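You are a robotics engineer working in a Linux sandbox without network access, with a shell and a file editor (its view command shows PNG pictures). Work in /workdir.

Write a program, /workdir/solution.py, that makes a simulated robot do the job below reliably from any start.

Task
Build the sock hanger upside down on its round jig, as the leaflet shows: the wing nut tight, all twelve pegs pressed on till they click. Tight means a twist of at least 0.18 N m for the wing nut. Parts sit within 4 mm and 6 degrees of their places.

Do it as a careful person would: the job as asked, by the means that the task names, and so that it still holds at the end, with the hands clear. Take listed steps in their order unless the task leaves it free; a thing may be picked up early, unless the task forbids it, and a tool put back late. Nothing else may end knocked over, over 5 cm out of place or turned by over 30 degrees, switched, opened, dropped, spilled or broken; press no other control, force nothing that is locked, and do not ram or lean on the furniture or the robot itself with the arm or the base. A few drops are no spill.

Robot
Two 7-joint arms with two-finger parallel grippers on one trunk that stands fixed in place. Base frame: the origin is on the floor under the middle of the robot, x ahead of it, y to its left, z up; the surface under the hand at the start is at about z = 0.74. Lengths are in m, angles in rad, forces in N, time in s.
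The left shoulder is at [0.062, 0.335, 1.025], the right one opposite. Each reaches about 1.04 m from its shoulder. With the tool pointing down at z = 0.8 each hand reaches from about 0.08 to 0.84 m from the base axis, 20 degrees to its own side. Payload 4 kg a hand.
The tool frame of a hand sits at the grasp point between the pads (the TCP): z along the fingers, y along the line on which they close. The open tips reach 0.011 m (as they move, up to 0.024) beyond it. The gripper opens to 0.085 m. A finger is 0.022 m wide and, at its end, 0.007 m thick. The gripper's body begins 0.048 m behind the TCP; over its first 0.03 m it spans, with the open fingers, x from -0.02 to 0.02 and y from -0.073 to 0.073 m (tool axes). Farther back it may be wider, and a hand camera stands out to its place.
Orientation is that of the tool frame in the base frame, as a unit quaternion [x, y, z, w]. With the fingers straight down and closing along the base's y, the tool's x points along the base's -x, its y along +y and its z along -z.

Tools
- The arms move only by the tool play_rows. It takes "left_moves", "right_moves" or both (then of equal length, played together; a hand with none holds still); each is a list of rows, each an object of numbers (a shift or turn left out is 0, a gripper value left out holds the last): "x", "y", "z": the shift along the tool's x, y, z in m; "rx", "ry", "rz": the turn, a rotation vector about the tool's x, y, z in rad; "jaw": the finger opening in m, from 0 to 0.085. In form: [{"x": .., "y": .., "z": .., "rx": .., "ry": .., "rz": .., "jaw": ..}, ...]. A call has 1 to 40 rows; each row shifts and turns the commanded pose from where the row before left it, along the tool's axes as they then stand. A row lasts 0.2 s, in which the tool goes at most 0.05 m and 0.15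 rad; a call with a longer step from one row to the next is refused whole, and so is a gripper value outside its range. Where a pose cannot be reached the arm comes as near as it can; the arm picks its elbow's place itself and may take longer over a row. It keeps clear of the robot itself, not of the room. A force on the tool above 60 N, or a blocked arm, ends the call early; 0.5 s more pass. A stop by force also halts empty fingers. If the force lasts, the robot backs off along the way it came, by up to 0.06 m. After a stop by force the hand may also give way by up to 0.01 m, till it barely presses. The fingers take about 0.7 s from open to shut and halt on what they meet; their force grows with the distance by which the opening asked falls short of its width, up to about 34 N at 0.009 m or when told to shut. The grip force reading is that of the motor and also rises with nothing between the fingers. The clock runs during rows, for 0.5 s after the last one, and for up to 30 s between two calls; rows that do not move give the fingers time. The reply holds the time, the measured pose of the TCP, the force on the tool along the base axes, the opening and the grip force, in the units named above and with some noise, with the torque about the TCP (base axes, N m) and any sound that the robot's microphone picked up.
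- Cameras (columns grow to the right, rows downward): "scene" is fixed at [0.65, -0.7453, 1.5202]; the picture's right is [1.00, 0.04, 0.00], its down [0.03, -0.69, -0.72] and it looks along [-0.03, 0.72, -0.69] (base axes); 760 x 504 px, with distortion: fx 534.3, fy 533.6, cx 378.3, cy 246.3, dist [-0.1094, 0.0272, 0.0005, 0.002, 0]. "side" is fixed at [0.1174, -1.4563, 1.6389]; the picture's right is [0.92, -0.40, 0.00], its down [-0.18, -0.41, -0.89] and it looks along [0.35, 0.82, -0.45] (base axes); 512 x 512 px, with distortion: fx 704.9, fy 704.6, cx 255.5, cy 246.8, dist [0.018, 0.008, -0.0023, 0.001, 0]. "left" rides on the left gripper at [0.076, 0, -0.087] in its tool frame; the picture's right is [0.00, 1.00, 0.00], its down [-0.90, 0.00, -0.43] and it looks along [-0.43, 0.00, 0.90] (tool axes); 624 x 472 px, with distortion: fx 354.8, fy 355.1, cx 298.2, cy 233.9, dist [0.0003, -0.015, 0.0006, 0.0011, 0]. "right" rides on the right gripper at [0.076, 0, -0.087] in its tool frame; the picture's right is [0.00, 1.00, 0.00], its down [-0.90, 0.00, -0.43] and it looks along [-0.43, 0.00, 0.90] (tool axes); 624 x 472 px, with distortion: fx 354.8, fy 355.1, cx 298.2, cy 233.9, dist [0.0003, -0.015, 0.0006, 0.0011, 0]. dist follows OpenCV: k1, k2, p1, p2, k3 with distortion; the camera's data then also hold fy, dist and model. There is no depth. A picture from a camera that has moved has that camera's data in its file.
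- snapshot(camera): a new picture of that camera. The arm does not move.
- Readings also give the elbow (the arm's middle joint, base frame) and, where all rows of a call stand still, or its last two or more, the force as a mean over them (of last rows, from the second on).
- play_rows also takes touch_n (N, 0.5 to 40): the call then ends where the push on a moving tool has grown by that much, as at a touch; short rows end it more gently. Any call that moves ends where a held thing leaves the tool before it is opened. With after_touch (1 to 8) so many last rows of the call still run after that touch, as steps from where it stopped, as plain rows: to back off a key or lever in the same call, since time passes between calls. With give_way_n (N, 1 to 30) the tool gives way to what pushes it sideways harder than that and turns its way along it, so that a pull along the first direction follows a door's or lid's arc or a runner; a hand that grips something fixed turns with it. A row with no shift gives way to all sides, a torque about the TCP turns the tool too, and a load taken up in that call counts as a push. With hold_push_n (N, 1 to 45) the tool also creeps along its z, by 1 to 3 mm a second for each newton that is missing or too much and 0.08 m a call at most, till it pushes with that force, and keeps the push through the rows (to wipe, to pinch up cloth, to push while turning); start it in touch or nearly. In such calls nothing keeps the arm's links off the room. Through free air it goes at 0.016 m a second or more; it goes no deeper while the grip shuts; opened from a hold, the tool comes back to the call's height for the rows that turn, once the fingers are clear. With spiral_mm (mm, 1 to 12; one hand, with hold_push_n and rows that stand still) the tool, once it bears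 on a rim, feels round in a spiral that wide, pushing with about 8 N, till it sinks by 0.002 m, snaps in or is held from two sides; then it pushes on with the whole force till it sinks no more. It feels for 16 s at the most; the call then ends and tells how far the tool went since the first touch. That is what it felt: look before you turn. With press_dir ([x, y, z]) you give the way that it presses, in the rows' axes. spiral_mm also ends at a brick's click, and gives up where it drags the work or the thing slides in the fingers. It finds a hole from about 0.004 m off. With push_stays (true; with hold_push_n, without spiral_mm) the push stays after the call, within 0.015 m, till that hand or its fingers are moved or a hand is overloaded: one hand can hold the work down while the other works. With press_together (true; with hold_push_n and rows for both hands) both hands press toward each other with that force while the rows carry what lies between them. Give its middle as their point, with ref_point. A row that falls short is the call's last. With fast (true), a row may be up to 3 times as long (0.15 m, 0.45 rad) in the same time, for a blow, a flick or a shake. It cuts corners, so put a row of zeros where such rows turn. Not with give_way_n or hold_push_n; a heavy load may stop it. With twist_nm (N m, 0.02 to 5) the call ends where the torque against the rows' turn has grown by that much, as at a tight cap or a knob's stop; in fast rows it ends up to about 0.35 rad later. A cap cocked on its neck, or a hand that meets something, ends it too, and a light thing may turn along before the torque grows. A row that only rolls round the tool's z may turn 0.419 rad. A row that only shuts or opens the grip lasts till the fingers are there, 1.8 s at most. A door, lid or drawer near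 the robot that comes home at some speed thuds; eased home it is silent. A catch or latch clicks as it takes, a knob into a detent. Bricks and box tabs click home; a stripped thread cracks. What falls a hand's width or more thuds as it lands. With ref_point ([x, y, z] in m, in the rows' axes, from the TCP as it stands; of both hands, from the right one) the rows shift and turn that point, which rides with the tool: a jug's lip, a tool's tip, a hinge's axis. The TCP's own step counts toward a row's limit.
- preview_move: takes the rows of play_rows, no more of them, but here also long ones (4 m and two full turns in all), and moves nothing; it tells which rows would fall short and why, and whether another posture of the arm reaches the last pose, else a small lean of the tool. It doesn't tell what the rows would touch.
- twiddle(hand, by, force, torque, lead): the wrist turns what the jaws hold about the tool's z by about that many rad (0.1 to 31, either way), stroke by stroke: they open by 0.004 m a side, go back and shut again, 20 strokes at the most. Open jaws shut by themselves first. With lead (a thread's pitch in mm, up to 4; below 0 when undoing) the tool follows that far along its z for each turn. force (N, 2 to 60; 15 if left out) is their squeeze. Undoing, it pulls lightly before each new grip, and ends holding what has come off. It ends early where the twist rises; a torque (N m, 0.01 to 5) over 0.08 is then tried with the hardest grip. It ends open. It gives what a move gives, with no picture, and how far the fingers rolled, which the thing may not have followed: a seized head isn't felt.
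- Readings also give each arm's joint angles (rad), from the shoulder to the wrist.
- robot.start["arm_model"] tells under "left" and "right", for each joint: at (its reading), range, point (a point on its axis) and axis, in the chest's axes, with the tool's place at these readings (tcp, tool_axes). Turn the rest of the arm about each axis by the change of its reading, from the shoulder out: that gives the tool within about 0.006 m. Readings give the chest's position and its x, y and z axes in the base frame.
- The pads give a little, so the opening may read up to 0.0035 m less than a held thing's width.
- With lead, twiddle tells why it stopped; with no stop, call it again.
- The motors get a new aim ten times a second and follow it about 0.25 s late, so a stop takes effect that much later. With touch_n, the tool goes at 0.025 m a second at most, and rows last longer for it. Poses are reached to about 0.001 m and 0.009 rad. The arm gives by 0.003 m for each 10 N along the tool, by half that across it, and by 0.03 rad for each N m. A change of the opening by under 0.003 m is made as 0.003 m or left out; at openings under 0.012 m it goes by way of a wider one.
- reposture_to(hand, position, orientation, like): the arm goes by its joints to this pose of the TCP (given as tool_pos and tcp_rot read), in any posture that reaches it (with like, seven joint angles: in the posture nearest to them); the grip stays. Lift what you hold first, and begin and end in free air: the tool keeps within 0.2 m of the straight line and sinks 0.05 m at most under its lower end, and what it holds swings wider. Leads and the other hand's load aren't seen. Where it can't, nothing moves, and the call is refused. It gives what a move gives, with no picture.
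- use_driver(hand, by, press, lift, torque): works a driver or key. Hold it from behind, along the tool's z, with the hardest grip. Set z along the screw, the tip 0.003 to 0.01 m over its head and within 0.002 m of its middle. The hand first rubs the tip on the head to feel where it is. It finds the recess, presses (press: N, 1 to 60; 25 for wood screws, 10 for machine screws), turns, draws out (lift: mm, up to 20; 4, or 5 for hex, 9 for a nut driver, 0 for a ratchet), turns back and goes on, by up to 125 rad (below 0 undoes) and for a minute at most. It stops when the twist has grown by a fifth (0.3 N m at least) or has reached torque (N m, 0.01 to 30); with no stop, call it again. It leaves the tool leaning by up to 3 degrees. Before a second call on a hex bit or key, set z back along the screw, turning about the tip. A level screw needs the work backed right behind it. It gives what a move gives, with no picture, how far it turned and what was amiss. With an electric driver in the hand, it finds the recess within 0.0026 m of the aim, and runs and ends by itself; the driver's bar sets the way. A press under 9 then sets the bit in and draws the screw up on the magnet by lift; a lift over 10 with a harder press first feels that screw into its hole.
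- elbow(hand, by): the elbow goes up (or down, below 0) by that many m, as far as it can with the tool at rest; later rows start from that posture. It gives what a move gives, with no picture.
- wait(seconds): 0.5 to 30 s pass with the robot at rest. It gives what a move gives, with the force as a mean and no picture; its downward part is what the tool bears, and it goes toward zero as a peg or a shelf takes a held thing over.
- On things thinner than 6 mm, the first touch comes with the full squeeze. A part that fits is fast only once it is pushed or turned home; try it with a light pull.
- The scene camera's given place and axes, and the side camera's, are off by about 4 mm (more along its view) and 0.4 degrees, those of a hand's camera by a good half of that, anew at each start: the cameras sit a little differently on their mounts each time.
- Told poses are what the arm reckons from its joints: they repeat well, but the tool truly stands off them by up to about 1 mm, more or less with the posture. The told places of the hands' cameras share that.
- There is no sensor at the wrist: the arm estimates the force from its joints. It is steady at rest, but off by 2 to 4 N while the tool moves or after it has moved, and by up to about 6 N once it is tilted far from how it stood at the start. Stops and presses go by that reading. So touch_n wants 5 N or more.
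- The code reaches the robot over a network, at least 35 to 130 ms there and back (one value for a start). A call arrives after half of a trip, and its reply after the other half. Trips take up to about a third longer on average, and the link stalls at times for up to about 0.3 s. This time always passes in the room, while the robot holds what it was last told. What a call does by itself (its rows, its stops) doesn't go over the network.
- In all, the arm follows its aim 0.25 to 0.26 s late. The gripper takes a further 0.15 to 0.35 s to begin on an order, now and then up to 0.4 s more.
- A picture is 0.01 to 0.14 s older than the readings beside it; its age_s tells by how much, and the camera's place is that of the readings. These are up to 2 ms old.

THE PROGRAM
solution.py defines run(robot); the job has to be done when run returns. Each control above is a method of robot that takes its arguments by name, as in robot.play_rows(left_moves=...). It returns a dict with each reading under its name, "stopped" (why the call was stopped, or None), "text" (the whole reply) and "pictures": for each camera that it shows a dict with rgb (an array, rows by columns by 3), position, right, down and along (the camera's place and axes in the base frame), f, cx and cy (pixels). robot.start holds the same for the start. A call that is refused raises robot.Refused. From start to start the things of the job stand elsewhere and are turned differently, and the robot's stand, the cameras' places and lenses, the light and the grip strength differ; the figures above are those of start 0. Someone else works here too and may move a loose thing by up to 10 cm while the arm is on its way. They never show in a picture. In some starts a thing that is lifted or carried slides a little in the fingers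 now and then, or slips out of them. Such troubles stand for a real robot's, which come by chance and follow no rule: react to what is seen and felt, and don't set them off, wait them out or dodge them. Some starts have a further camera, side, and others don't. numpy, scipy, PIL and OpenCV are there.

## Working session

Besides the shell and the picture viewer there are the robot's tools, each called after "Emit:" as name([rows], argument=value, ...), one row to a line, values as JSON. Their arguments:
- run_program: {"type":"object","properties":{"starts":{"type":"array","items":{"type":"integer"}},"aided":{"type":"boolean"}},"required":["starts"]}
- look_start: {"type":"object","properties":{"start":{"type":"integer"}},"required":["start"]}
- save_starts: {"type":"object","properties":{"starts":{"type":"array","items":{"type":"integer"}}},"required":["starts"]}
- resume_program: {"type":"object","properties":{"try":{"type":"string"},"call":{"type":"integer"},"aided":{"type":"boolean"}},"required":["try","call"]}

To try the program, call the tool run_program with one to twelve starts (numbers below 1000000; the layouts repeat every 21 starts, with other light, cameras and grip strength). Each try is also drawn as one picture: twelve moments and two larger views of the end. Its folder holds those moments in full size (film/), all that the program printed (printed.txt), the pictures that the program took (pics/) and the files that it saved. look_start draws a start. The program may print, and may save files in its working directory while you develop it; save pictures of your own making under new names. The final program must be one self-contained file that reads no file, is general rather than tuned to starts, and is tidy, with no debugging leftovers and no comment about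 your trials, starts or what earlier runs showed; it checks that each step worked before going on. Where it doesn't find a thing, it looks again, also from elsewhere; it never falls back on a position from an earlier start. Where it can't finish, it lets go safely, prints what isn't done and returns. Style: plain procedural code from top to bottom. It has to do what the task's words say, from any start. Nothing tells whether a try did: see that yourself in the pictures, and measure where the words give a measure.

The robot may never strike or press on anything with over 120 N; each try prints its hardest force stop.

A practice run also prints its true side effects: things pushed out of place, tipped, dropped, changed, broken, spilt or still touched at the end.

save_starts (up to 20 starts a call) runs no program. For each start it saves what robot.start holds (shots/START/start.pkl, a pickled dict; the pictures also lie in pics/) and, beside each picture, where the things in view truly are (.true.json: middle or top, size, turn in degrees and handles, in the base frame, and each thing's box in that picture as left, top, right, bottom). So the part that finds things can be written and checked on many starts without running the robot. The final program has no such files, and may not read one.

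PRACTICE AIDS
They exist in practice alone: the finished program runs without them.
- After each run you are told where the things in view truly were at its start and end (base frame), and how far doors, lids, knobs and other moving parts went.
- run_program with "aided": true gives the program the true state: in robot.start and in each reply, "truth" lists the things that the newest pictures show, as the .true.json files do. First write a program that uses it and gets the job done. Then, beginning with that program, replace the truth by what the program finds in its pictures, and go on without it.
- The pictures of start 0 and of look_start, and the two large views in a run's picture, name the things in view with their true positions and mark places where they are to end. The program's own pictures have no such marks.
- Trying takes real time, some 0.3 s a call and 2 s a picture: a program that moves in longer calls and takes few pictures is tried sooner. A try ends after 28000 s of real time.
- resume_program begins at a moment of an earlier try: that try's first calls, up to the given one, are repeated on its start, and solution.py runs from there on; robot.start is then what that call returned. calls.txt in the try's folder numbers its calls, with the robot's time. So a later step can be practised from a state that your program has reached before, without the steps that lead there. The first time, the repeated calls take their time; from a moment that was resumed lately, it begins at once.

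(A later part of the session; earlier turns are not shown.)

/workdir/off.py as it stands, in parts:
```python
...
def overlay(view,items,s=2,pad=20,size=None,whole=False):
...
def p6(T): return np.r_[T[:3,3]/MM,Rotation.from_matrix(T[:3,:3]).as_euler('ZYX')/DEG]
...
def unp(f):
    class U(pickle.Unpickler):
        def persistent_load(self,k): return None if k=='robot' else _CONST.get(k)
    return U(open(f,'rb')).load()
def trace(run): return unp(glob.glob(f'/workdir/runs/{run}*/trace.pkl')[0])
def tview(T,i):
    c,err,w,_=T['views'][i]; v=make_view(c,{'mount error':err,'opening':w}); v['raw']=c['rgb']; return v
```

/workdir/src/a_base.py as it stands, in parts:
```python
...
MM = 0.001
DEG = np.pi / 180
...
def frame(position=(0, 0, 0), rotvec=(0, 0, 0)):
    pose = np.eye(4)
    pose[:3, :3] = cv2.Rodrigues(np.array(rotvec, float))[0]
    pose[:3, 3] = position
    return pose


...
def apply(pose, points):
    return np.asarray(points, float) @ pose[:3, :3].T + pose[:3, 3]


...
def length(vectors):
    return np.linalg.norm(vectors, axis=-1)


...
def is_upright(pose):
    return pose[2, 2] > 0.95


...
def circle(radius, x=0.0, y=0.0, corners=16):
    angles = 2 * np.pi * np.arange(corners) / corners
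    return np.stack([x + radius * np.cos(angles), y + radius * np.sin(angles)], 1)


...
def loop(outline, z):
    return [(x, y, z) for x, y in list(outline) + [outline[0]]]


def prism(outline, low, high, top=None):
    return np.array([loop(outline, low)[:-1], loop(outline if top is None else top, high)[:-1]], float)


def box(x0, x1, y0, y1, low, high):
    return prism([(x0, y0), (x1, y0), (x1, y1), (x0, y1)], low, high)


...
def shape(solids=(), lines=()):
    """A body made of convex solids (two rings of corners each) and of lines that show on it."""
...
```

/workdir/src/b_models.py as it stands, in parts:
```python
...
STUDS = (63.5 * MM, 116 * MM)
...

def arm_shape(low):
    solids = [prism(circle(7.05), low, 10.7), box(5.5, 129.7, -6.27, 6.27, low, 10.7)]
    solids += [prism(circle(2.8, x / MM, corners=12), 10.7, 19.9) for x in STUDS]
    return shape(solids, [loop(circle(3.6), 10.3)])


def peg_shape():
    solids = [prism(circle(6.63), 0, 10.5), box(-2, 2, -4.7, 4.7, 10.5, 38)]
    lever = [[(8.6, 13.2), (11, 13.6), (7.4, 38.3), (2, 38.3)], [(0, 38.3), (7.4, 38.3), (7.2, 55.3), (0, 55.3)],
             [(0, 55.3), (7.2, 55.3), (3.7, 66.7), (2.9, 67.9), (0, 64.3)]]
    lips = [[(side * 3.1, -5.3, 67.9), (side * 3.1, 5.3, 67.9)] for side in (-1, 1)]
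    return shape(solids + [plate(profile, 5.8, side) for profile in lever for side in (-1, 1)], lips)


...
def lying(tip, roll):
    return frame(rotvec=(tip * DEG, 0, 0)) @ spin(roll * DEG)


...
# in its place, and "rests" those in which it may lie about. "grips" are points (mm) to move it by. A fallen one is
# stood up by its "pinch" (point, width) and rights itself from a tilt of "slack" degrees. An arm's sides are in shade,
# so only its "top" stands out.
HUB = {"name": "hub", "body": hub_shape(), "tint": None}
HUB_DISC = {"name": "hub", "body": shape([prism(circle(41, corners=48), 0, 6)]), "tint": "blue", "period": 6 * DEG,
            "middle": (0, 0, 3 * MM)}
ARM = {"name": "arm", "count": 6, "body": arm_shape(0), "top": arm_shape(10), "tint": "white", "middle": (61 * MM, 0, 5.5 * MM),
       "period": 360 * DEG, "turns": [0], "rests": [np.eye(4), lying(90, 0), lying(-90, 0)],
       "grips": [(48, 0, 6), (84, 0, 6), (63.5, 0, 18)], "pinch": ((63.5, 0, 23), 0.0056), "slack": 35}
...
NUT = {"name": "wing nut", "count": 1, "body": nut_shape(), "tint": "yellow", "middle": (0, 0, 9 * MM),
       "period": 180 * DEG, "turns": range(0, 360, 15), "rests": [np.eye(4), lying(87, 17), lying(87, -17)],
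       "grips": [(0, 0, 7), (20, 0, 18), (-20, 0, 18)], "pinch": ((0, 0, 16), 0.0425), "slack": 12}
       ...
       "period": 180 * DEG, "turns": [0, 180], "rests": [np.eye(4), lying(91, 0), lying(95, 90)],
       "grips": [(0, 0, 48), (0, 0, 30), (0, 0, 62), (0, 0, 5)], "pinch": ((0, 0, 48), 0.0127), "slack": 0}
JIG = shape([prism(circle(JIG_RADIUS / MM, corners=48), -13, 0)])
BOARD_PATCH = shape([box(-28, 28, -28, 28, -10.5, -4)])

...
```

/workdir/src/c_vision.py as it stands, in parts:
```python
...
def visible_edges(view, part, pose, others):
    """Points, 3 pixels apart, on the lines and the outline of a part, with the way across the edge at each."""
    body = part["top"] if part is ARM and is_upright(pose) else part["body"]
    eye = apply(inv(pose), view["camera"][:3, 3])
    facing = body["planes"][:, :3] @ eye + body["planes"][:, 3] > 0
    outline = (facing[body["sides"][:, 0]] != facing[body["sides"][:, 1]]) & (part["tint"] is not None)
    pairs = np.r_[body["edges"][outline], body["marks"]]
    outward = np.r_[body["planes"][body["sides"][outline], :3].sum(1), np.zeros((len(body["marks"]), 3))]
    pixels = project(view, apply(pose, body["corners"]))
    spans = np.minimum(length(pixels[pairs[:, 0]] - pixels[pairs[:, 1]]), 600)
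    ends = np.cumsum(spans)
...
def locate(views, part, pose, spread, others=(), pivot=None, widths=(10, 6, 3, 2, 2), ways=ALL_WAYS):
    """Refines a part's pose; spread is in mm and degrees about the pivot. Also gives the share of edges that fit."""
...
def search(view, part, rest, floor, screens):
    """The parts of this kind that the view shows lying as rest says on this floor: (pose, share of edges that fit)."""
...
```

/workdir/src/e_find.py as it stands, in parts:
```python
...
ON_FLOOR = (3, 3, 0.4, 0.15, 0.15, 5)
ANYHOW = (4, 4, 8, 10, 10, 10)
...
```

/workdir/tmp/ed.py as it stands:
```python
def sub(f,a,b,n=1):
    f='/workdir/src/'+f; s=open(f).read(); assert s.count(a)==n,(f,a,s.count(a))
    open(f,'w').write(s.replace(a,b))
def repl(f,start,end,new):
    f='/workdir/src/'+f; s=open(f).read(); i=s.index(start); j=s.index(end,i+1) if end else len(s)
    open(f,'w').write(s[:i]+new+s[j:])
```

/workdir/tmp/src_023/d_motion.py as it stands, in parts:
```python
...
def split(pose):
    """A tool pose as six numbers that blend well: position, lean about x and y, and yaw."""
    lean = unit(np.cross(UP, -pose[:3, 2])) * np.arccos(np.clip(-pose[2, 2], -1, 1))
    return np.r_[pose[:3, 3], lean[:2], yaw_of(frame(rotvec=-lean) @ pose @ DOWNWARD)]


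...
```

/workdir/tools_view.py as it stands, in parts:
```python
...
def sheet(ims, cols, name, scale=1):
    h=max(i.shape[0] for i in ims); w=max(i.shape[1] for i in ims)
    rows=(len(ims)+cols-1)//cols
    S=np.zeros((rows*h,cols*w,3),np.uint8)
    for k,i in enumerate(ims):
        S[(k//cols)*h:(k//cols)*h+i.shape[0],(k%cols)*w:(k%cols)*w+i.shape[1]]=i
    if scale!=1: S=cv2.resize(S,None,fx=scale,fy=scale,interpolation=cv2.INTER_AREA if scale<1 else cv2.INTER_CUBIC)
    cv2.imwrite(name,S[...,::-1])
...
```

```bash
cd /workdir && cat ov.py; python ev.py 024_start9 358 700 | cut -c1-200 | awk 'NR<16 || NR>36'; python ev.py 024_start8 438 734 | cut -c1-200 | grep -v 'press_on *$' | grep -v '751|-\?[89][0-9] -\?0 -\?0) s0.[5-9]'
```

```text
# ov.py run size id... ; id = fit numbers joined by + ; vN = whole view
exec(open('/workdir/off.py').read())
T=trace(sys.argv[1]); size=int(sys.argv[2]); ims=[]
for a in sys.argv[3:]:
    if a[0]=='v': ims.append(overlay(tview(T,int(a[1:])),[],size=size,whole=True)); continue
    F=[T['fits'][int(i)] for i in a.split('+')]
    ims.append(overlay(tview(T,F[0]['views'][0]),[(f['part'],f['out'],f['others']) for f in F],size=size))
sheet(ims,min(len(ims),max(1,1900//size)),'/workdir/tmp/a.png')
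jaw12.0(665 -223 820|-89 -25 0) 
359 press_on thud 
360 DROP peg [ 717.1 -72.6 979.5 -126.8 -21.3 0.1] jaw0.0(717 -73 979|-127 -22 0) LOSS jaw28.0(717 -73 979|-127 -22 0) 
375 loose 12: p/90 746 -254 741 -175 0.7 
375 pick_up #156 v95 (749 -289 747|-175 0 91) s0.87; jaw15.5(740 -226 768|110 -15 0) 
382 put_down jaw28.0(754 -323 767|-165 -15 -0) 
386 pick_up #157 v96 (819 -313 748|-84 0 91) s0.19; LOSS 
400 loose 12: p/90 786 -314 741 -77 0.85 
400 pick_up #158 v103 (819 -306 748|-77 0 91) s0.62; jaw15.5(756 -321 768|12 15 0) 
407 put_down jaw27.2(755 -320 767|0 15 0) 
412 pick_up #159 v104 (819 -320 747|-90 0 91) s0.65; jaw15.5(755 -320 768|-0 15 0) 
419 put_down jaw27.2(754 -320 767|0 15 0) 
423 pick_up #160 v105 (819 -319 748|-89 0 91) s0.55; jaw15.5(754 -320 768|1 15 0) 
430 put_down jaw27.2(755 -319 766|0 15 -0) 
434 pick_up #161 v106 (819 -319 747|-90 0 91) s0.62; jaw15.5(755 -319 768|1 15 -0) 
585 loose 10: p 610 -217 751 105 0.69 | p 646 -292 823 -75 0.63 
585 pick_up #171 v136 (646 -291 823|-75 -0 -0) s0.00; LOSS 
627 loose 10: p 609 -326 741 87 0.5 | p 610 -217 751 105 0.72 | p 667 -371 741 -88 0.87 | p 646 -293 823 106 0.62 
627 pick_up #172 v157 (645 -292 823|105 0 0) s0.00; LOSS 
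669 loose 10: p 610 -217 751 105 0.71 | p 667 -371 741 -89 0.91 | p 646 -293 823 105 0.62 
669 pick_up #173 v178 (645 -292 823|105 0 0) s0.00; LOSS
jaw12.1(610 -262 821|91 -15 0) 
440 press_on thud 
441 DROP peg [609.6 -77.6 979.7 126.4 -13.3 -0.2] jaw0.0(609 -79 980|126 -13 -0) LOSS jaw28.1(609 -79 980|126 -13 -0) 
456 loose 8: p/86 652 -201 742 69 0.73 
463 press_on jaw27.5(610 45 903|150 -16 -0) #155 v124 (613 43 834|151 1 0) s0.95; 
500 loose 7: p 666 -314 751 -113 0.93 | p/91 652 -203 754 71 0.7 
500 pick_up #157 v132 (622 -190 761|71 -1 91) s0.38; jaw0.0(682 -214 785|146 15 0) LOSS jaw28.1(682 -214 785|146 15 0) 
520 loose 7: p 666 -314 751 66 0.94 | p/90 652 -187 741 56 0.83 
520 pick_up #158 v139 (665 -315 751|67 0 0) s0.70; jaw12.1(665 -312 820|67 -15 0) 
527 press_on jaw27.5(610 -42 903|-150 -16 0) #161 v142 (614 -40 834|-150 1 0) s0.98; 
546 press_on jaw27.5(799 69 903|-149 -33 0) #165 v146 (805 71 834|-150 1 0) s0.79; 
567 press_on jaw27.5(797 -61 902|149 -33 -0) #170 v151 (805 -66 834|149 -0 0) s0.92; 
587 press_on jaw27.5(688 131 902|-90 -38 0) #174 v155 (688 139 834|-90 -0 -0) s0.96; 
605 press_on jaw27.5(682 -136 904|-92 -15 0) #178 v159 (683 -133 834|-91 0 0) s0.98; 
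624 press_on jaw27.5(566 77 903|149 -15 -0) #183 v164 (570 75 834|149 1 -0) s0.98; 
651 loose 1: p/91 653 -185 751 55 0.74 
651 pick_up #184 v171 (621 -171 758|61 0 91) s0.32; LOSS 
665 loose 1: p/91 653 -185 751 56 0.76 
665 pick_up #185 v178 (621 -171 758|61 0 91) s0.31; LOSS 
679 loose 1: p/83 653 -186 743 57 0.65 
679 change_hands 
692 loose 1: p/90 654 -190 741 53 0.61 
708 loose 1: p/90 653 -182 751 56 0.82 
708 change_hands 
721 loose 1: p/90 652 -188 741 56 0.73 
733 loose 1: p/83 653 -187 740 57 0.7
```

```bash
cd /workdir && python ev.py 024_start10 488 730 | cut -c1-200; echo; python ev.py 024_start1 838 940 | cut -c1-200; echo; python ev.py 024_start11 26 200 | cut -c1-220; echo;  python ev.py 024_start12 200 260 | cut -c1-220
```

```text
jaw12.1(667 -214 820|90 -25 -0) 
490 press_on 
491 DROP peg [720.3 -54.5 979.4 165.5 -12.8 -1.9] jaw0.0(720 -54 979|166 -13 -2) LOSS jaw27.9(720 -54 979|166 -13 -2) 
506 loose 12: p/91 743 -48 823 65 0.63 
506 pick_up #132 v105 (611 -218 751|-89 0 0) s0.81; jaw12.1(612 -224 820|-89 -25 -0) 
513 press_on 
514 DROP peg [ 727.4 -5.3 979.1 -137. -23. 0.5] jaw0.0(727 -5 979|-137 -23 0) LOSS jaw27.9(727 -5 979|-137 -23 0) 
541 loose 12: p/90 710 -41 834 -30 0.6 | p/89 742 -51 824 64 0.67 
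541 pick_up #133 v118 (691 -69 845|-29 -88 -94) s0.16; LOSS 
567 loose 12: p/89 710 -41 833 -40 0.61 | p/89 742 -51 824 64 0.7 
567 pick_up #134 v131 (690 -70 844|-40 -88 -82) s0.62; jaw13.6(694 -66 863|65 -0 0) 
574 put_down jaw27.3(736 -444 769|-173 -0 -0) 
578 pick_up #135 v132 (739 -445 752|89 -88 -83) s0.66; jaw12.1(678 -452 766|-174 -55 -0) 
585 put_down jaw28.8(736 -354 803|45 35 0) 
589 pick_up #136 v133 (556 -219 751|91 -0 -0) s0.84; jaw12.1(556 -214 820|91 -25 -1) 
596 press_on jaw27.6(758 46 904|-148 -26 0) #139 v136 (760 47 834|-149 -1 0) s0.73; 
610 pick_up #140 v137 (666 -267 751|90 0 -0) s0.82; jaw12.1(666 -261 820|90 -25 -0) 
617 press_on 
618 DROP peg [ 690.3 -199.4 977.8 106.5 -22.7 0.3] jaw0.0(690 -200 979|106 -22 0) LOSS jaw27.9(690 -200 979|107 -22 0) 
633 loose 11: p 747 -346 741 -137 0.92 | p/99 722 -281 740 82 0.71 | p/91 742 -49 823 64 0.7 
633 pick_up #141 v144 (687 -275 757|83 23 100) s0.62; jaw20.8(734 -285 768|158 -0 0) 
640 put_down jaw34.1(735 -450 768|19 0 -0) 
644 pick_up jaw28.8(688 -476 793|-150 -55 -0) #142 v145 (781 -434 758|-70 23 100) s0.13; LOSS 
663 loose 11: p 747 -345 741 -136 0.89 | p/90 750 -442 741 -73 0.68 | p/89 741 -52 825 64 0.6 
663 pick_up #143 v154 (782 -431 748|-73 -0 91) s0.70; jaw16.4(720 -453 765|-163 -55 0) LOSS jaw29.1(720 -451 764|-163 -55 0) 
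691 loose 11: p 747 -345 741 -136 0.76 | p/90 750 -442 741 -70 0.64 | p/90 741 -51 823 65 0.64 
691 pick_up #144 v165 (781 -430 748|-70 -0 91) s0.68; jaw16.4(720 -453 764|-160 -55 0) LOSS jaw28.8(720 -452 763|-159 -55 0) 
719 loose 11: p 747 -345 741 44 0.9 | p/94 751 -441 741 21 0.57 | p/90 742 -51 823 65 0.66 
719 pick_up #145 v176 (717 -453 753|20 -85 -180) s0.32; LOSS

jaw12.0(556 -213 820|91 -24 -0) 
841 press_on 
842 DROP peg [730.3 -60.3 978.8 141.1 -24.1 -0.2] jaw0.0(730 -60 978|141 -24 -0) LOSS jaw28.1(730 -60 978|141 -24 -0) 
857 loose 10: p/91 740 -83 823 101 0.75 
857 pick_up #162 v209 (706 -90 830|101 0 91) s0.56; jaw20.3(733 -84 850|-169 -15 -0) 
864 put_down jaw32.0(651 -445 766|-0 -15 -0) 
868 pick_up #163 v210 (680 -445 748|-90 0 91) s0.66; jaw16.4(615 -445 764|-180 -55 -0) LOSS jaw29.1(615 -445 764|-180 -55 -0) 
889 loose 10: p/91 647 -445 740 -89 0.69 
889 pick_up #164 v217 (681 -444 748|-89 3 92) s0.60; jaw16.4(616 -446 763|-179 -55 -0) LOSS jaw29.1(616 -446 762|-179 -55 -0) 
909 loose 10: p/91 647 -446 741 -88 0.71 
909 pick_up #165 v224 (681 -445 748|-88 0 91) s0.62; jaw16.4(616 -446 764|-179 -55 -0) LOSS jaw29.1(616 -446 764|-179 -55 -0) 
929 loose 10: p/90 648 -446 741 -88 0.67 
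929 pick_up #166 v231 (681 -444 748|-88 -0 91) s0.65; jaw16.4(616 -447 764|-178 -55 -0) LOSS jaw29.1(616 -447 764|-178 -55 -0)

jaw13.2(634 204 768|85 -5 0) 
28 DROP arm [684.6 70.7 892.7 90.1 -4.5 0.1] jaw0.0(684 70 893|90 -5 0) LOSS jaw31.9(684 70 893|90 -5 0) 
43 loose 6: a 525 250 741 83 0.95 | a 726 254 741 82 0.76 | a 580 256 741 96 0.87 | a 684 272 741 92 0.88 | a 836 307 741 55 0.99 | a/90 702 208 751 -9 0.55 
43 pick_up #1 v16 (716 194 741|82 -0 -0) s0.66; jaw12.8(723 242 768|82 -6 -0) jaw22.1(686 69 850|90 -6 -0) #6 v21 (684 21 824|90 1 0) s0.84; 
61 pick_up #7 v22 (642 217 758|-8 0 90) s0.00; LOSS 
71 loose 5: a 525 250 741 83 0.99 | a 580 256 741 96 0.99 | a 836 307 741 55 0.94 | a 684 273 741 92 0.91 | a 790 237 741 129 0.63 
71 pick_up #8 v27 (685 212 741|92 0 0) s0.71; jaw13.2(683 261 768|92 -5 -0) jaw31.9(625 -36 853|-150 -2 0) #18 v31 (666 -11 824|-150 1 0) s0.96; 
87 pick_up #19 v32 (585 196 741|96 -0 0) s0.75; jaw13.2(580 244 768|96 -5 0) jaw31.9(624 33 848|150 -5 0) #24 v37 (666 9 824|150 1 0) s0.95; 
105 pick_up #25 v38 (516 190 741|83 -0 0) s0.75; jaw13.2(521 235 769|83 15 -0) jaw31.9(743 -34 850|-30 16 -0) #29 v42 (702 -11 824|-30 0 -0) s0.74; 
121 pick_up #30 v43 (828 189 741|129 -0 -0) s0.30; LOSS 
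131 loose 2: a 837 307 741 55 0.96 | a 789 238 741 -51 0.6 
131 pick_up #31 v48 (749 286 741|-51 0 0) s0.84; jaw0.0(787 243 780|114 -30 0) LOSS jaw18.1(787 243 778|114 -30 0) 
147 loose 2: a 836 307 741 55 0.97 | a 790 237 741 129 0.66 
147 pick_up #32 v53 (827 189 741|128 -0 -0) s0.48; jaw0.0(781 239 780|173 -30 -0) LOSS jaw17.6(781 238 780|173 -30 -0) 
167 loose 2: a 789 243 741 -52 0.64 | a 836 307 741 55 0.99 
167 pick_up #33 v60 (750 292 741|-52 0 -0) s0.38; jaw0.0(788 242 779|8 15 -0) LOSS jaw18.9(788 242 779|8 15 0) 
187 loose 2: a 791 243 741 128 0.69 | a 836 307 741 55 0.93 
187 pick_up #34 v67 (828 195 741|128 -0 -0) s0.40; jaw0.0(781 245 780|173 -30 -0) LOSS jaw18.1(781 245 780|173 -30 -0)

thud 
201 DROP wing nut [ 718.9 -183.9 894.1 -155.8 0. 0.1] jaw0.0(719 -184 895|-156 -0 -0) LOSS jaw36.0(719 -184 895|-156 -0 -0) 
220 loose 1: w/87 695 -140 741 96 0.58 
240 loose 1: w/90 697 -142 738 -11 0.69 
240 change_hands
```

```bash
cd /workdir && cat > mv.py <<'E'
# mv.py size run:fit|run:vN ... multi-run overlays
exec(open('/workdir/off.py').read())
size=int(sys.argv[1]); ims=[]; C={}
for a in sys.argv[2:]:
    r,a=a.split(':'); T=C.get(r) or C.setdefault(r,trace(r+'/../'+r if 0 else r) if 0 else unp(f'/workdir/runs/{r}/trace.pkl'))
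    if a[0]=='v': im=overlay(tview(T,int(a[1:])),[],size=size,whole=True)
    else:
        F=[T['fits'][int(i)] for i in a.split('+')]
        im=overlay(tview(T,F[0]['views'][0]),[(f['part'],f['out'],f['others']) for f in F],size=size,pad=35)
    im=np.ascontiguousarray(im); cv2.putText(im,r[-2:]+':'+a,(4,14),0,0.5,(255,255,255),1); ims.append(im)
sheet(ims,min(len(ims),max(1,1900//size)),'/workdir/tmp/a.png')
E
python mv.py 380 024_start7:147 024_start7:155 024_start7:156 024_start9:157 024_start9:159 024_start8:157 024_start8:184 024_start10:133 024_start10:141 024_start10:143 024_start1:163 024_start11:30 024_start11:31 024_start1:76 024_start1:81
```

```text
(no output)
```

View /workdir/tmp/a.png

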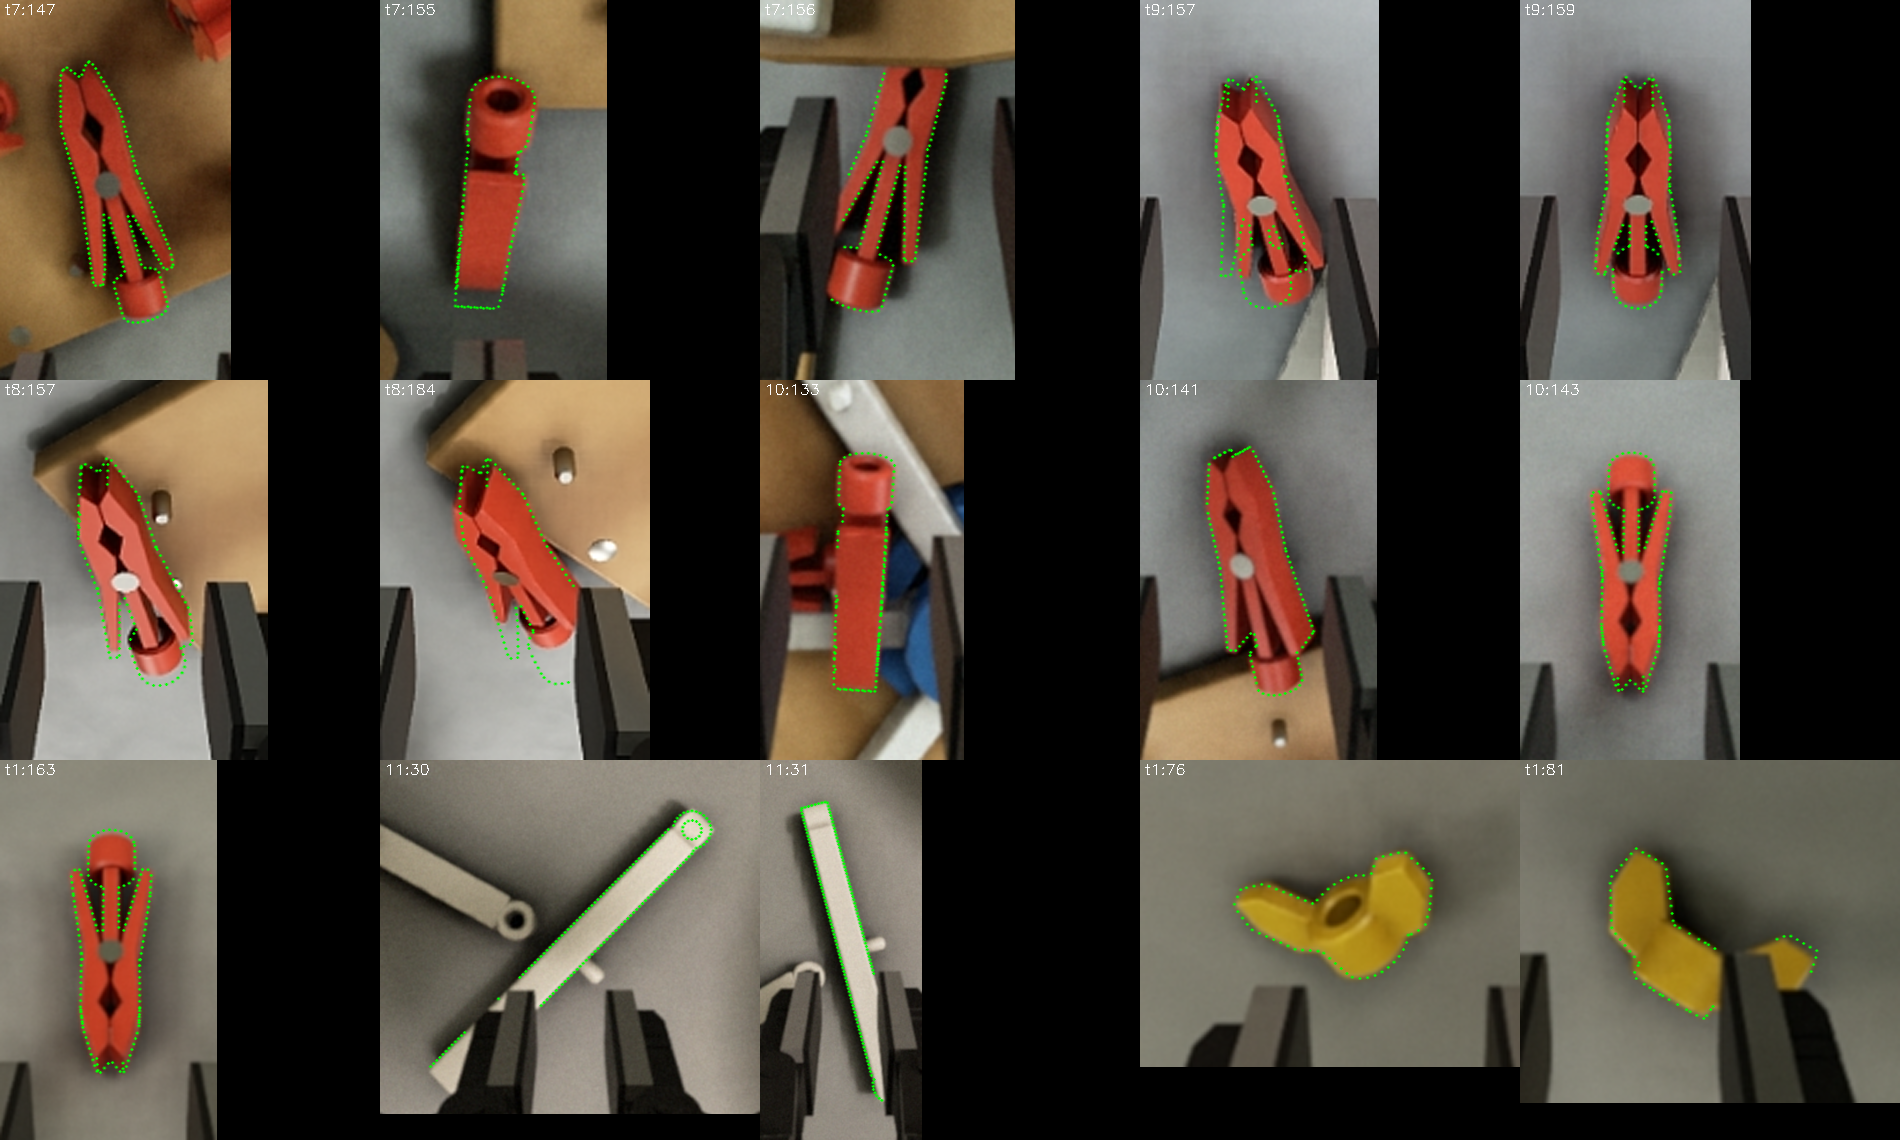

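```bash
cd /workdir && cat > tmp/t24.py <<'E'
# lying arm: compare hypotheses in survey views
exec(open('/workdir/off.py').read())
T=trace('024_start11')
for i,(c,_,_,n) in enumerate(T['views'][:60]):
    if 120<n<170: print(i,n,end=' | ')
vs=[tview(T,i) for i in (46,47)]
f=T['fits'][30]['out']; print(p6(f))
mid=apply(f,ARM['middle']); ims=[]
for name,rest in zip('ulr',ARM['rests']):
    out=[]
    for v in vs:
        for pose,s in search(v,ARM,rest,0.7407,[]):
            if length(apply(pose,ARM['middle'])-mid)<0.02:
                p,s2=locate(vs,ARM,pose,ON_FLOOR,widths=(4,2,2)); out.append((p,s2)); print(name,p6(p),'%.2f %.2f'%(s,s2))
    if out:
        p=max(out,key=best_fit)[0]; ims+=[overlay(v,[(ARM,p,[])],size=450) for v in vs]
sheet(ims,4,'tmp/a.png')
E
python tmp/t24.py
```

```text
42 121 | 43 123 | 44 125 | 45 127 | 46 129 | 47 131 | 48 133 | 49 141 | 50 143 | 51 145 | 52 147 | 53 149 | 54 157 | 55 159 | 56 161 | 57 163 | 58 165 | 59 167 | [827.59 189.36 740.89 128.89  -0.04  -0.  ]
u [750.39 285.55 741.17 -51.05   0.02   0.  ] 0.67 0.55
u [828.34 189.06 741.15 128.92  -0.04  -0.  ] 0.72 0.58
l [753.24 290.98 747.69 -51.06  -0.01  89.92] 0.37 0.36
l [753.22 290.98 747.67 -51.05   0.    89.92] 0.32 0.35
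r [832.7  192.48 747.63 128.89  -0.02 -89.9 ] 0.55 0.59
r [832.68 192.51 747.62 128.89  -0.03 -89.92] 0.89 0.59
```

View /workdir/tmp/a.png

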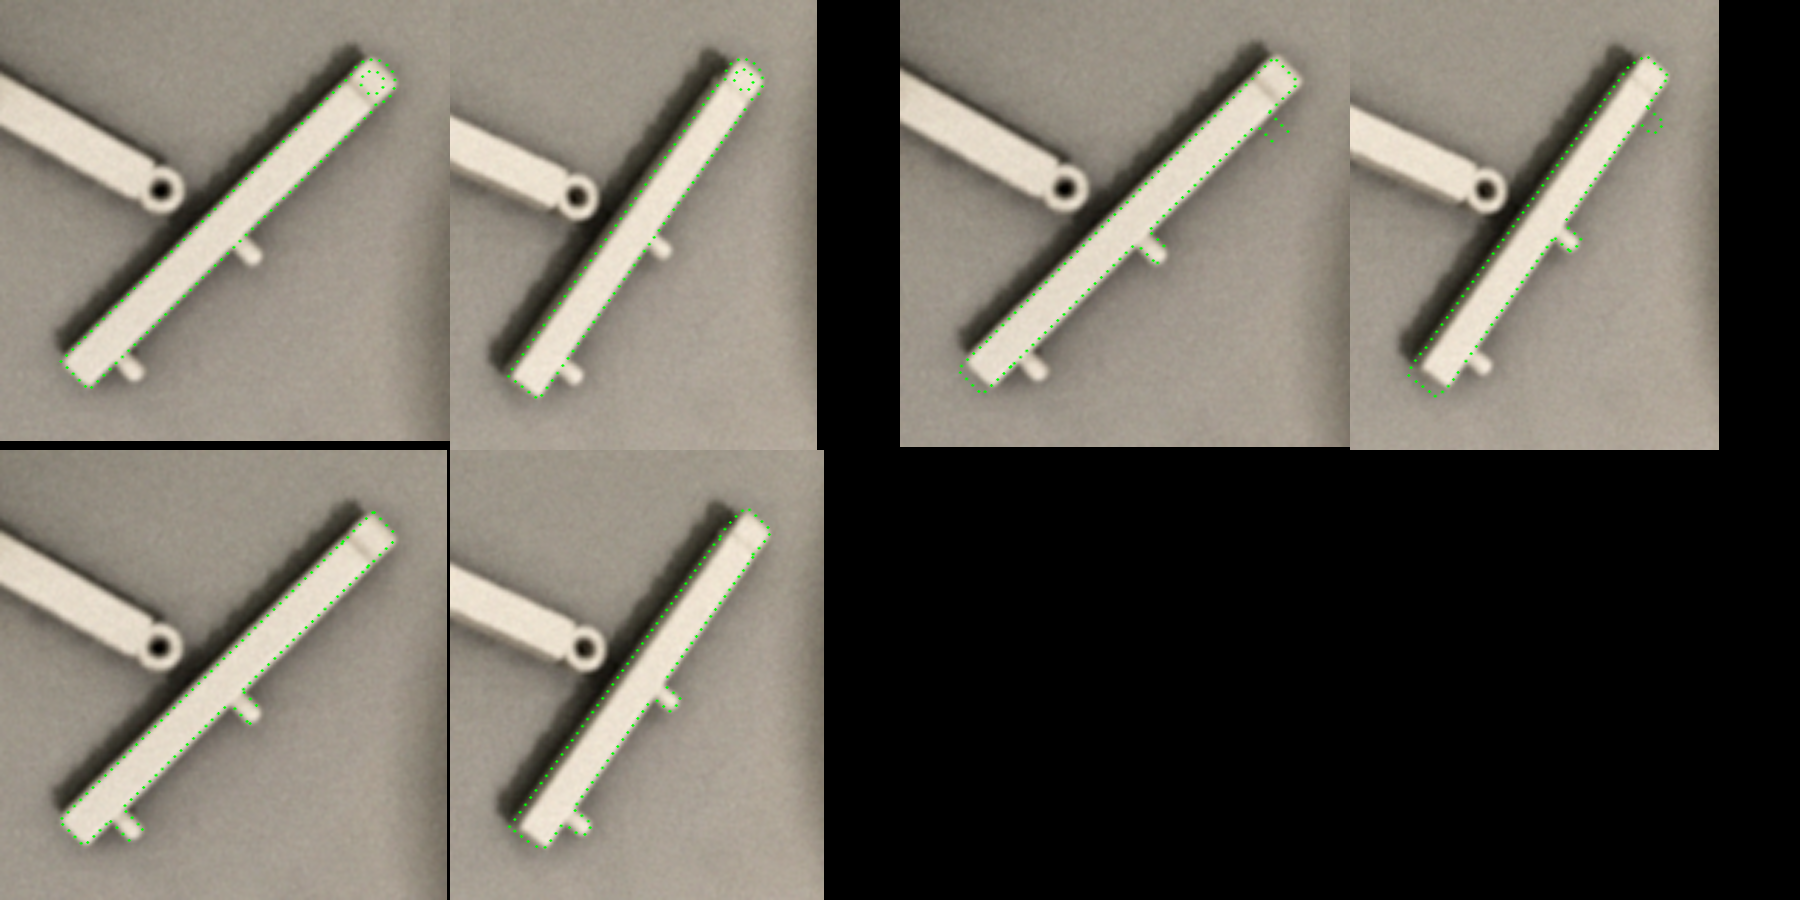

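```bash
cd /workdir && python - <<'E'
exec(open('/workdir/tmp/ed.py').read())
repl('b_models.py','def arm_shape','def peg_shape','''def arm_shapes():
    """The whole arm; then its top and its two flanks alone, as only the face that is up stands out in a picture."""
    studs = [prism(circle(2.8, x / MM, corners=12), 10.7, 19.9) for x in STUDS]
    return ([shape([prism(circle(7.05), low, 10.7), box(5.5, 129.7, -6.27, 6.27, low, 10.7), *studs], [loop(circle(3.6), 10.3)])
             for low in (0, 10)]
            + [shape([box(-6, 129.7, side * 5.5, side * 6.27, 0, 10.7), *studs]) for side in (1, -1)])


''')
sub('b_models.py','''is
# stood up by its "pinch" (point, width) and rights itself from a tilt of "slack" degrees. An arm's sides are in shade,
# so only its "top" stands out.
''','''is
# stood up by its "pinch" (point, width) and rights itself from a tilt of "slack" degrees.
ARM_BODY, *ARM_FACES = arm_shapes()
''')
sub('b_models.py','"body": arm_shape(0), "top": arm_shape(10), ','"body": ARM_BODY, ')
sub('b_models.py','lying(87, -17)]','lying(87, -17), lying(108, 0)]')
sub('b_models.py','"pinch": ((0, 0, 48), 0.0127)','"pinch": ((0, 0, 48), 0.014)')
sub('b_models.py','BOARD_PATCH = shape([box(-28, 28, -28, 28, -10.5, -4)])','BOARD_PATCH = shape([box(-30, 30, -30, 30, -10.5, -4), prism(circle(2.6, corners=8), -4, 9)])')
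sub('c_vision.py','body = part["top"] if part is ARM and is_upright(pose) else part["body"]','body = ARM_FACES[np.argmax([pose[2, 2], pose[2, 1], -pose[2, 1]])] if part is ARM else part["body"]')
E
python tmp/t24.py | tail -6; python mv.py 600 024_start8:v171 024_start12:v64 024_start10:v118
```

```text
u [750.39 285.55 741.17 -51.05   0.02   0.  ] 0.67 0.55
u [828.34 189.06 741.15 128.92  -0.04  -0.  ] 0.72 0.58
l [753.13 290.97 747.74 -51.03  -0.    90.01] 0.39 0.31
l [753.12 290.99 747.74 -51.03   0.    90.  ] 0.50 0.31
r [833.02 192.2  747.68 128.95  -0.01 -90.01] 0.55 0.64
r [833.   192.22 747.67 128.95  -0.03 -90.01] 0.81 0.64
```

View /workdir/tmp/a.png

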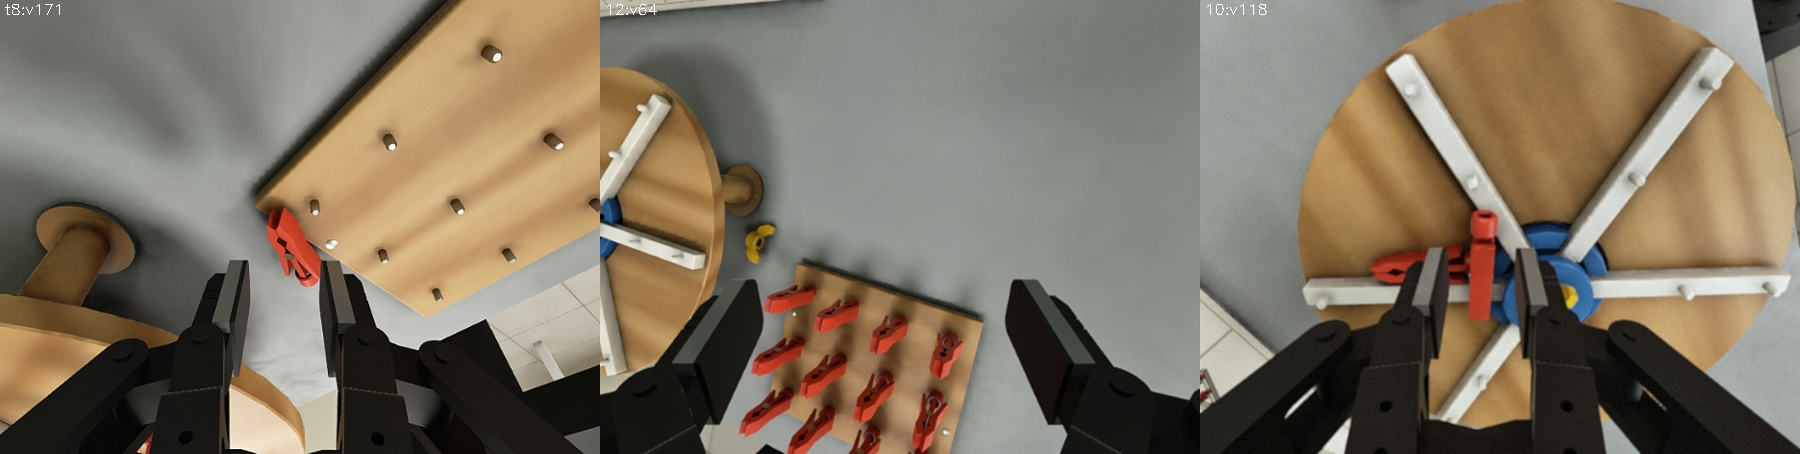

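```bash
cd /workdir && cat > tmp/t25.py <<'E'
exec(open('/workdir/off.py').read())
T=trace('024_start11')
p0=frame((.833,.1922,.7477),(0,0,128.95*DEG))@lying(-90,0)
ids=[44,45,46,47,48,53,60]
ims=[]
for i in ids:
    v=tview(T,i); p,s=locate([v],ARM,p0,ON_FLOOR,widths=(6,4,2,2)); print(i,p6(p),'%.2f'%s)
    u,s=locate([v],ARM,T['fits'][30]['out'],ON_FLOOR,widths=(6,4,2,2)); print('   upright %.2f'%s)
    if i in (46,47,48): ims.append(overlay(v,[(ARM,p,[])],size=630,pad=8))
sheet(ims,3,'tmp/a.png')
vs=[tview(T,i) for i in (46,47)]
p,s=locate(vs,ARM,p0,ANYHOW,widths=(6,4,2,2)); print(p6(p),s)
E
python tmp/t25.py
```

```text
44 [833.   192.2  747.7  128.95   0.   -90.  ] 0.00
   upright 0.00
45 [833.   192.2  747.7  128.95   0.   -90.  ] 0.00
   upright 0.00
46 [833.12 192.01 747.68 128.95  -0.   -90.  ] 0.55
   upright 0.59
47 [832.93 192.34 747.67 128.96  -0.01 -90.  ] 0.80
   upright 0.70
48 [830.99 193.09 747.68 128.94  -0.   -90.  ] 0.36
   upright 0.40
53 [830.98 192.73 747.66 128.47  -0.01 -90.  ] 0.31
   upright 0.48
60 [834.99 190.98 747.76 128.46  -0.   -90.01] 0.12
   upright 0.25
[833.19 192.73 746.92 128.82  -1.03 -97.17] 0.6813540331093961
```

View /workdir/tmp/a.png

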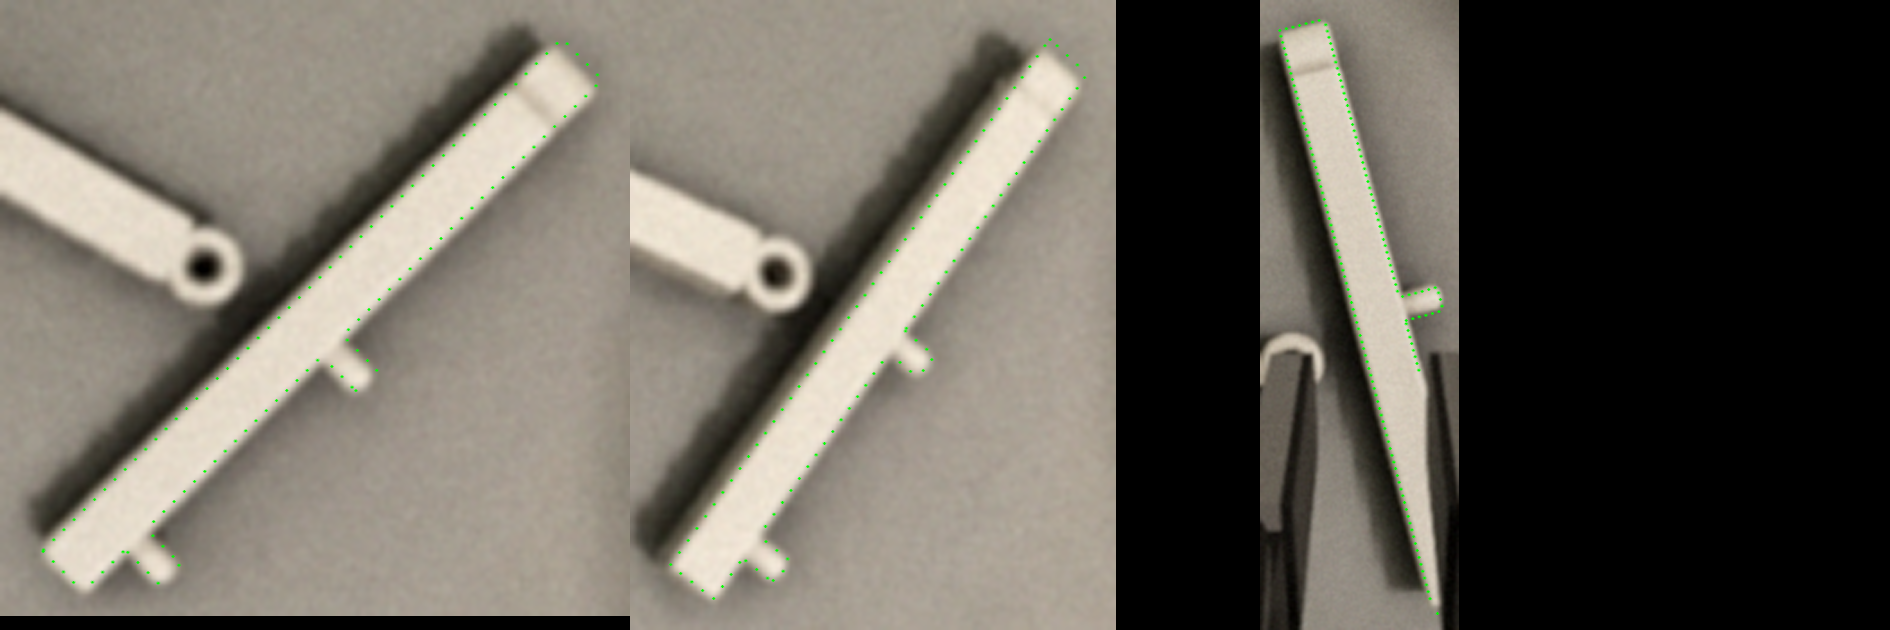

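```bash
cd /workdir && cat > tmp/t26.py <<'E'
exec(open('/workdir/off.py').read())
T=trace('024_start11')
p0=frame((.8325,.1926,.7477),(0,0,128.95*DEG))@lying(-90,0)
V=[tview(T,i) for i in (46,47,48,53)]
for x0,r,top,lift in itertools.product((-5.5,-4.5),(2.8,2.3),(19.9,19.2),(0,1)):
    ARM_FACES[2]=shape([box(x0,129.7,-5.5,-6.27,0.2,10.7)]+[prism(circle(r,x/MM,-lift,corners=12),10.7,top) for x in STUDS])
    print(x0,r,top,lift,np.array([locate([v],ARM,p0,ON_FLOOR,widths=(6,4,2,2))[1] for v in V]+[locate(V[:2],ARM,p0,ON_FLOOR,widths=(6,4,2,2))[1]]))
E
python tmp/t26.py
```

```text
-5.5 2.8 19.9 0 [0.43 0.76 0.7  0.5  0.71]
-5.5 2.8 19.9 1 [0.43 0.67 0.37 0.65 0.6 ]
-5.5 2.8 19.2 0 [0.55 0.73 0.33 0.53 0.64]
-5.5 2.8 19.2 1 [0.5  0.68 0.34 0.53 0.6 ]
-5.5 2.3 19.9 0 [0.73 0.81 0.44 0.31 0.84]
-5.5 2.3 19.9 1 [0.64 0.8  0.46 0.31 0.82]
-5.5 2.3 19.2 0 [0.75 0.79 0.46 0.32 0.8 ]
-5.5 2.3 19.2 1 [0.65 0.79 0.43 0.32 0.73]
-4.5 2.8 19.9 0 [0.5  0.76 0.65 0.65 0.69]
-4.5 2.8 19.9 1 [0.5  0.65 0.65 0.6  0.76]
-4.5 2.8 19.2 0 [0.53 0.76 0.67 0.68 0.74]
-4.5 2.8 19.2 1 [0.53 0.71 0.67 0.63 0.74]
-4.5 2.3 19.9 0 [0.81 0.83 0.66 0.65 0.89]
-4.5 2.3 19.9 1 [0.81 0.83 0.62 0.65 0.84]
-4.5 2.3 19.2 0 [0.8  0.83 0.64 0.63 0.87]
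-4.5 2.3 19.2 1 [0.75 0.83 0.64 0.63 0.87]
```

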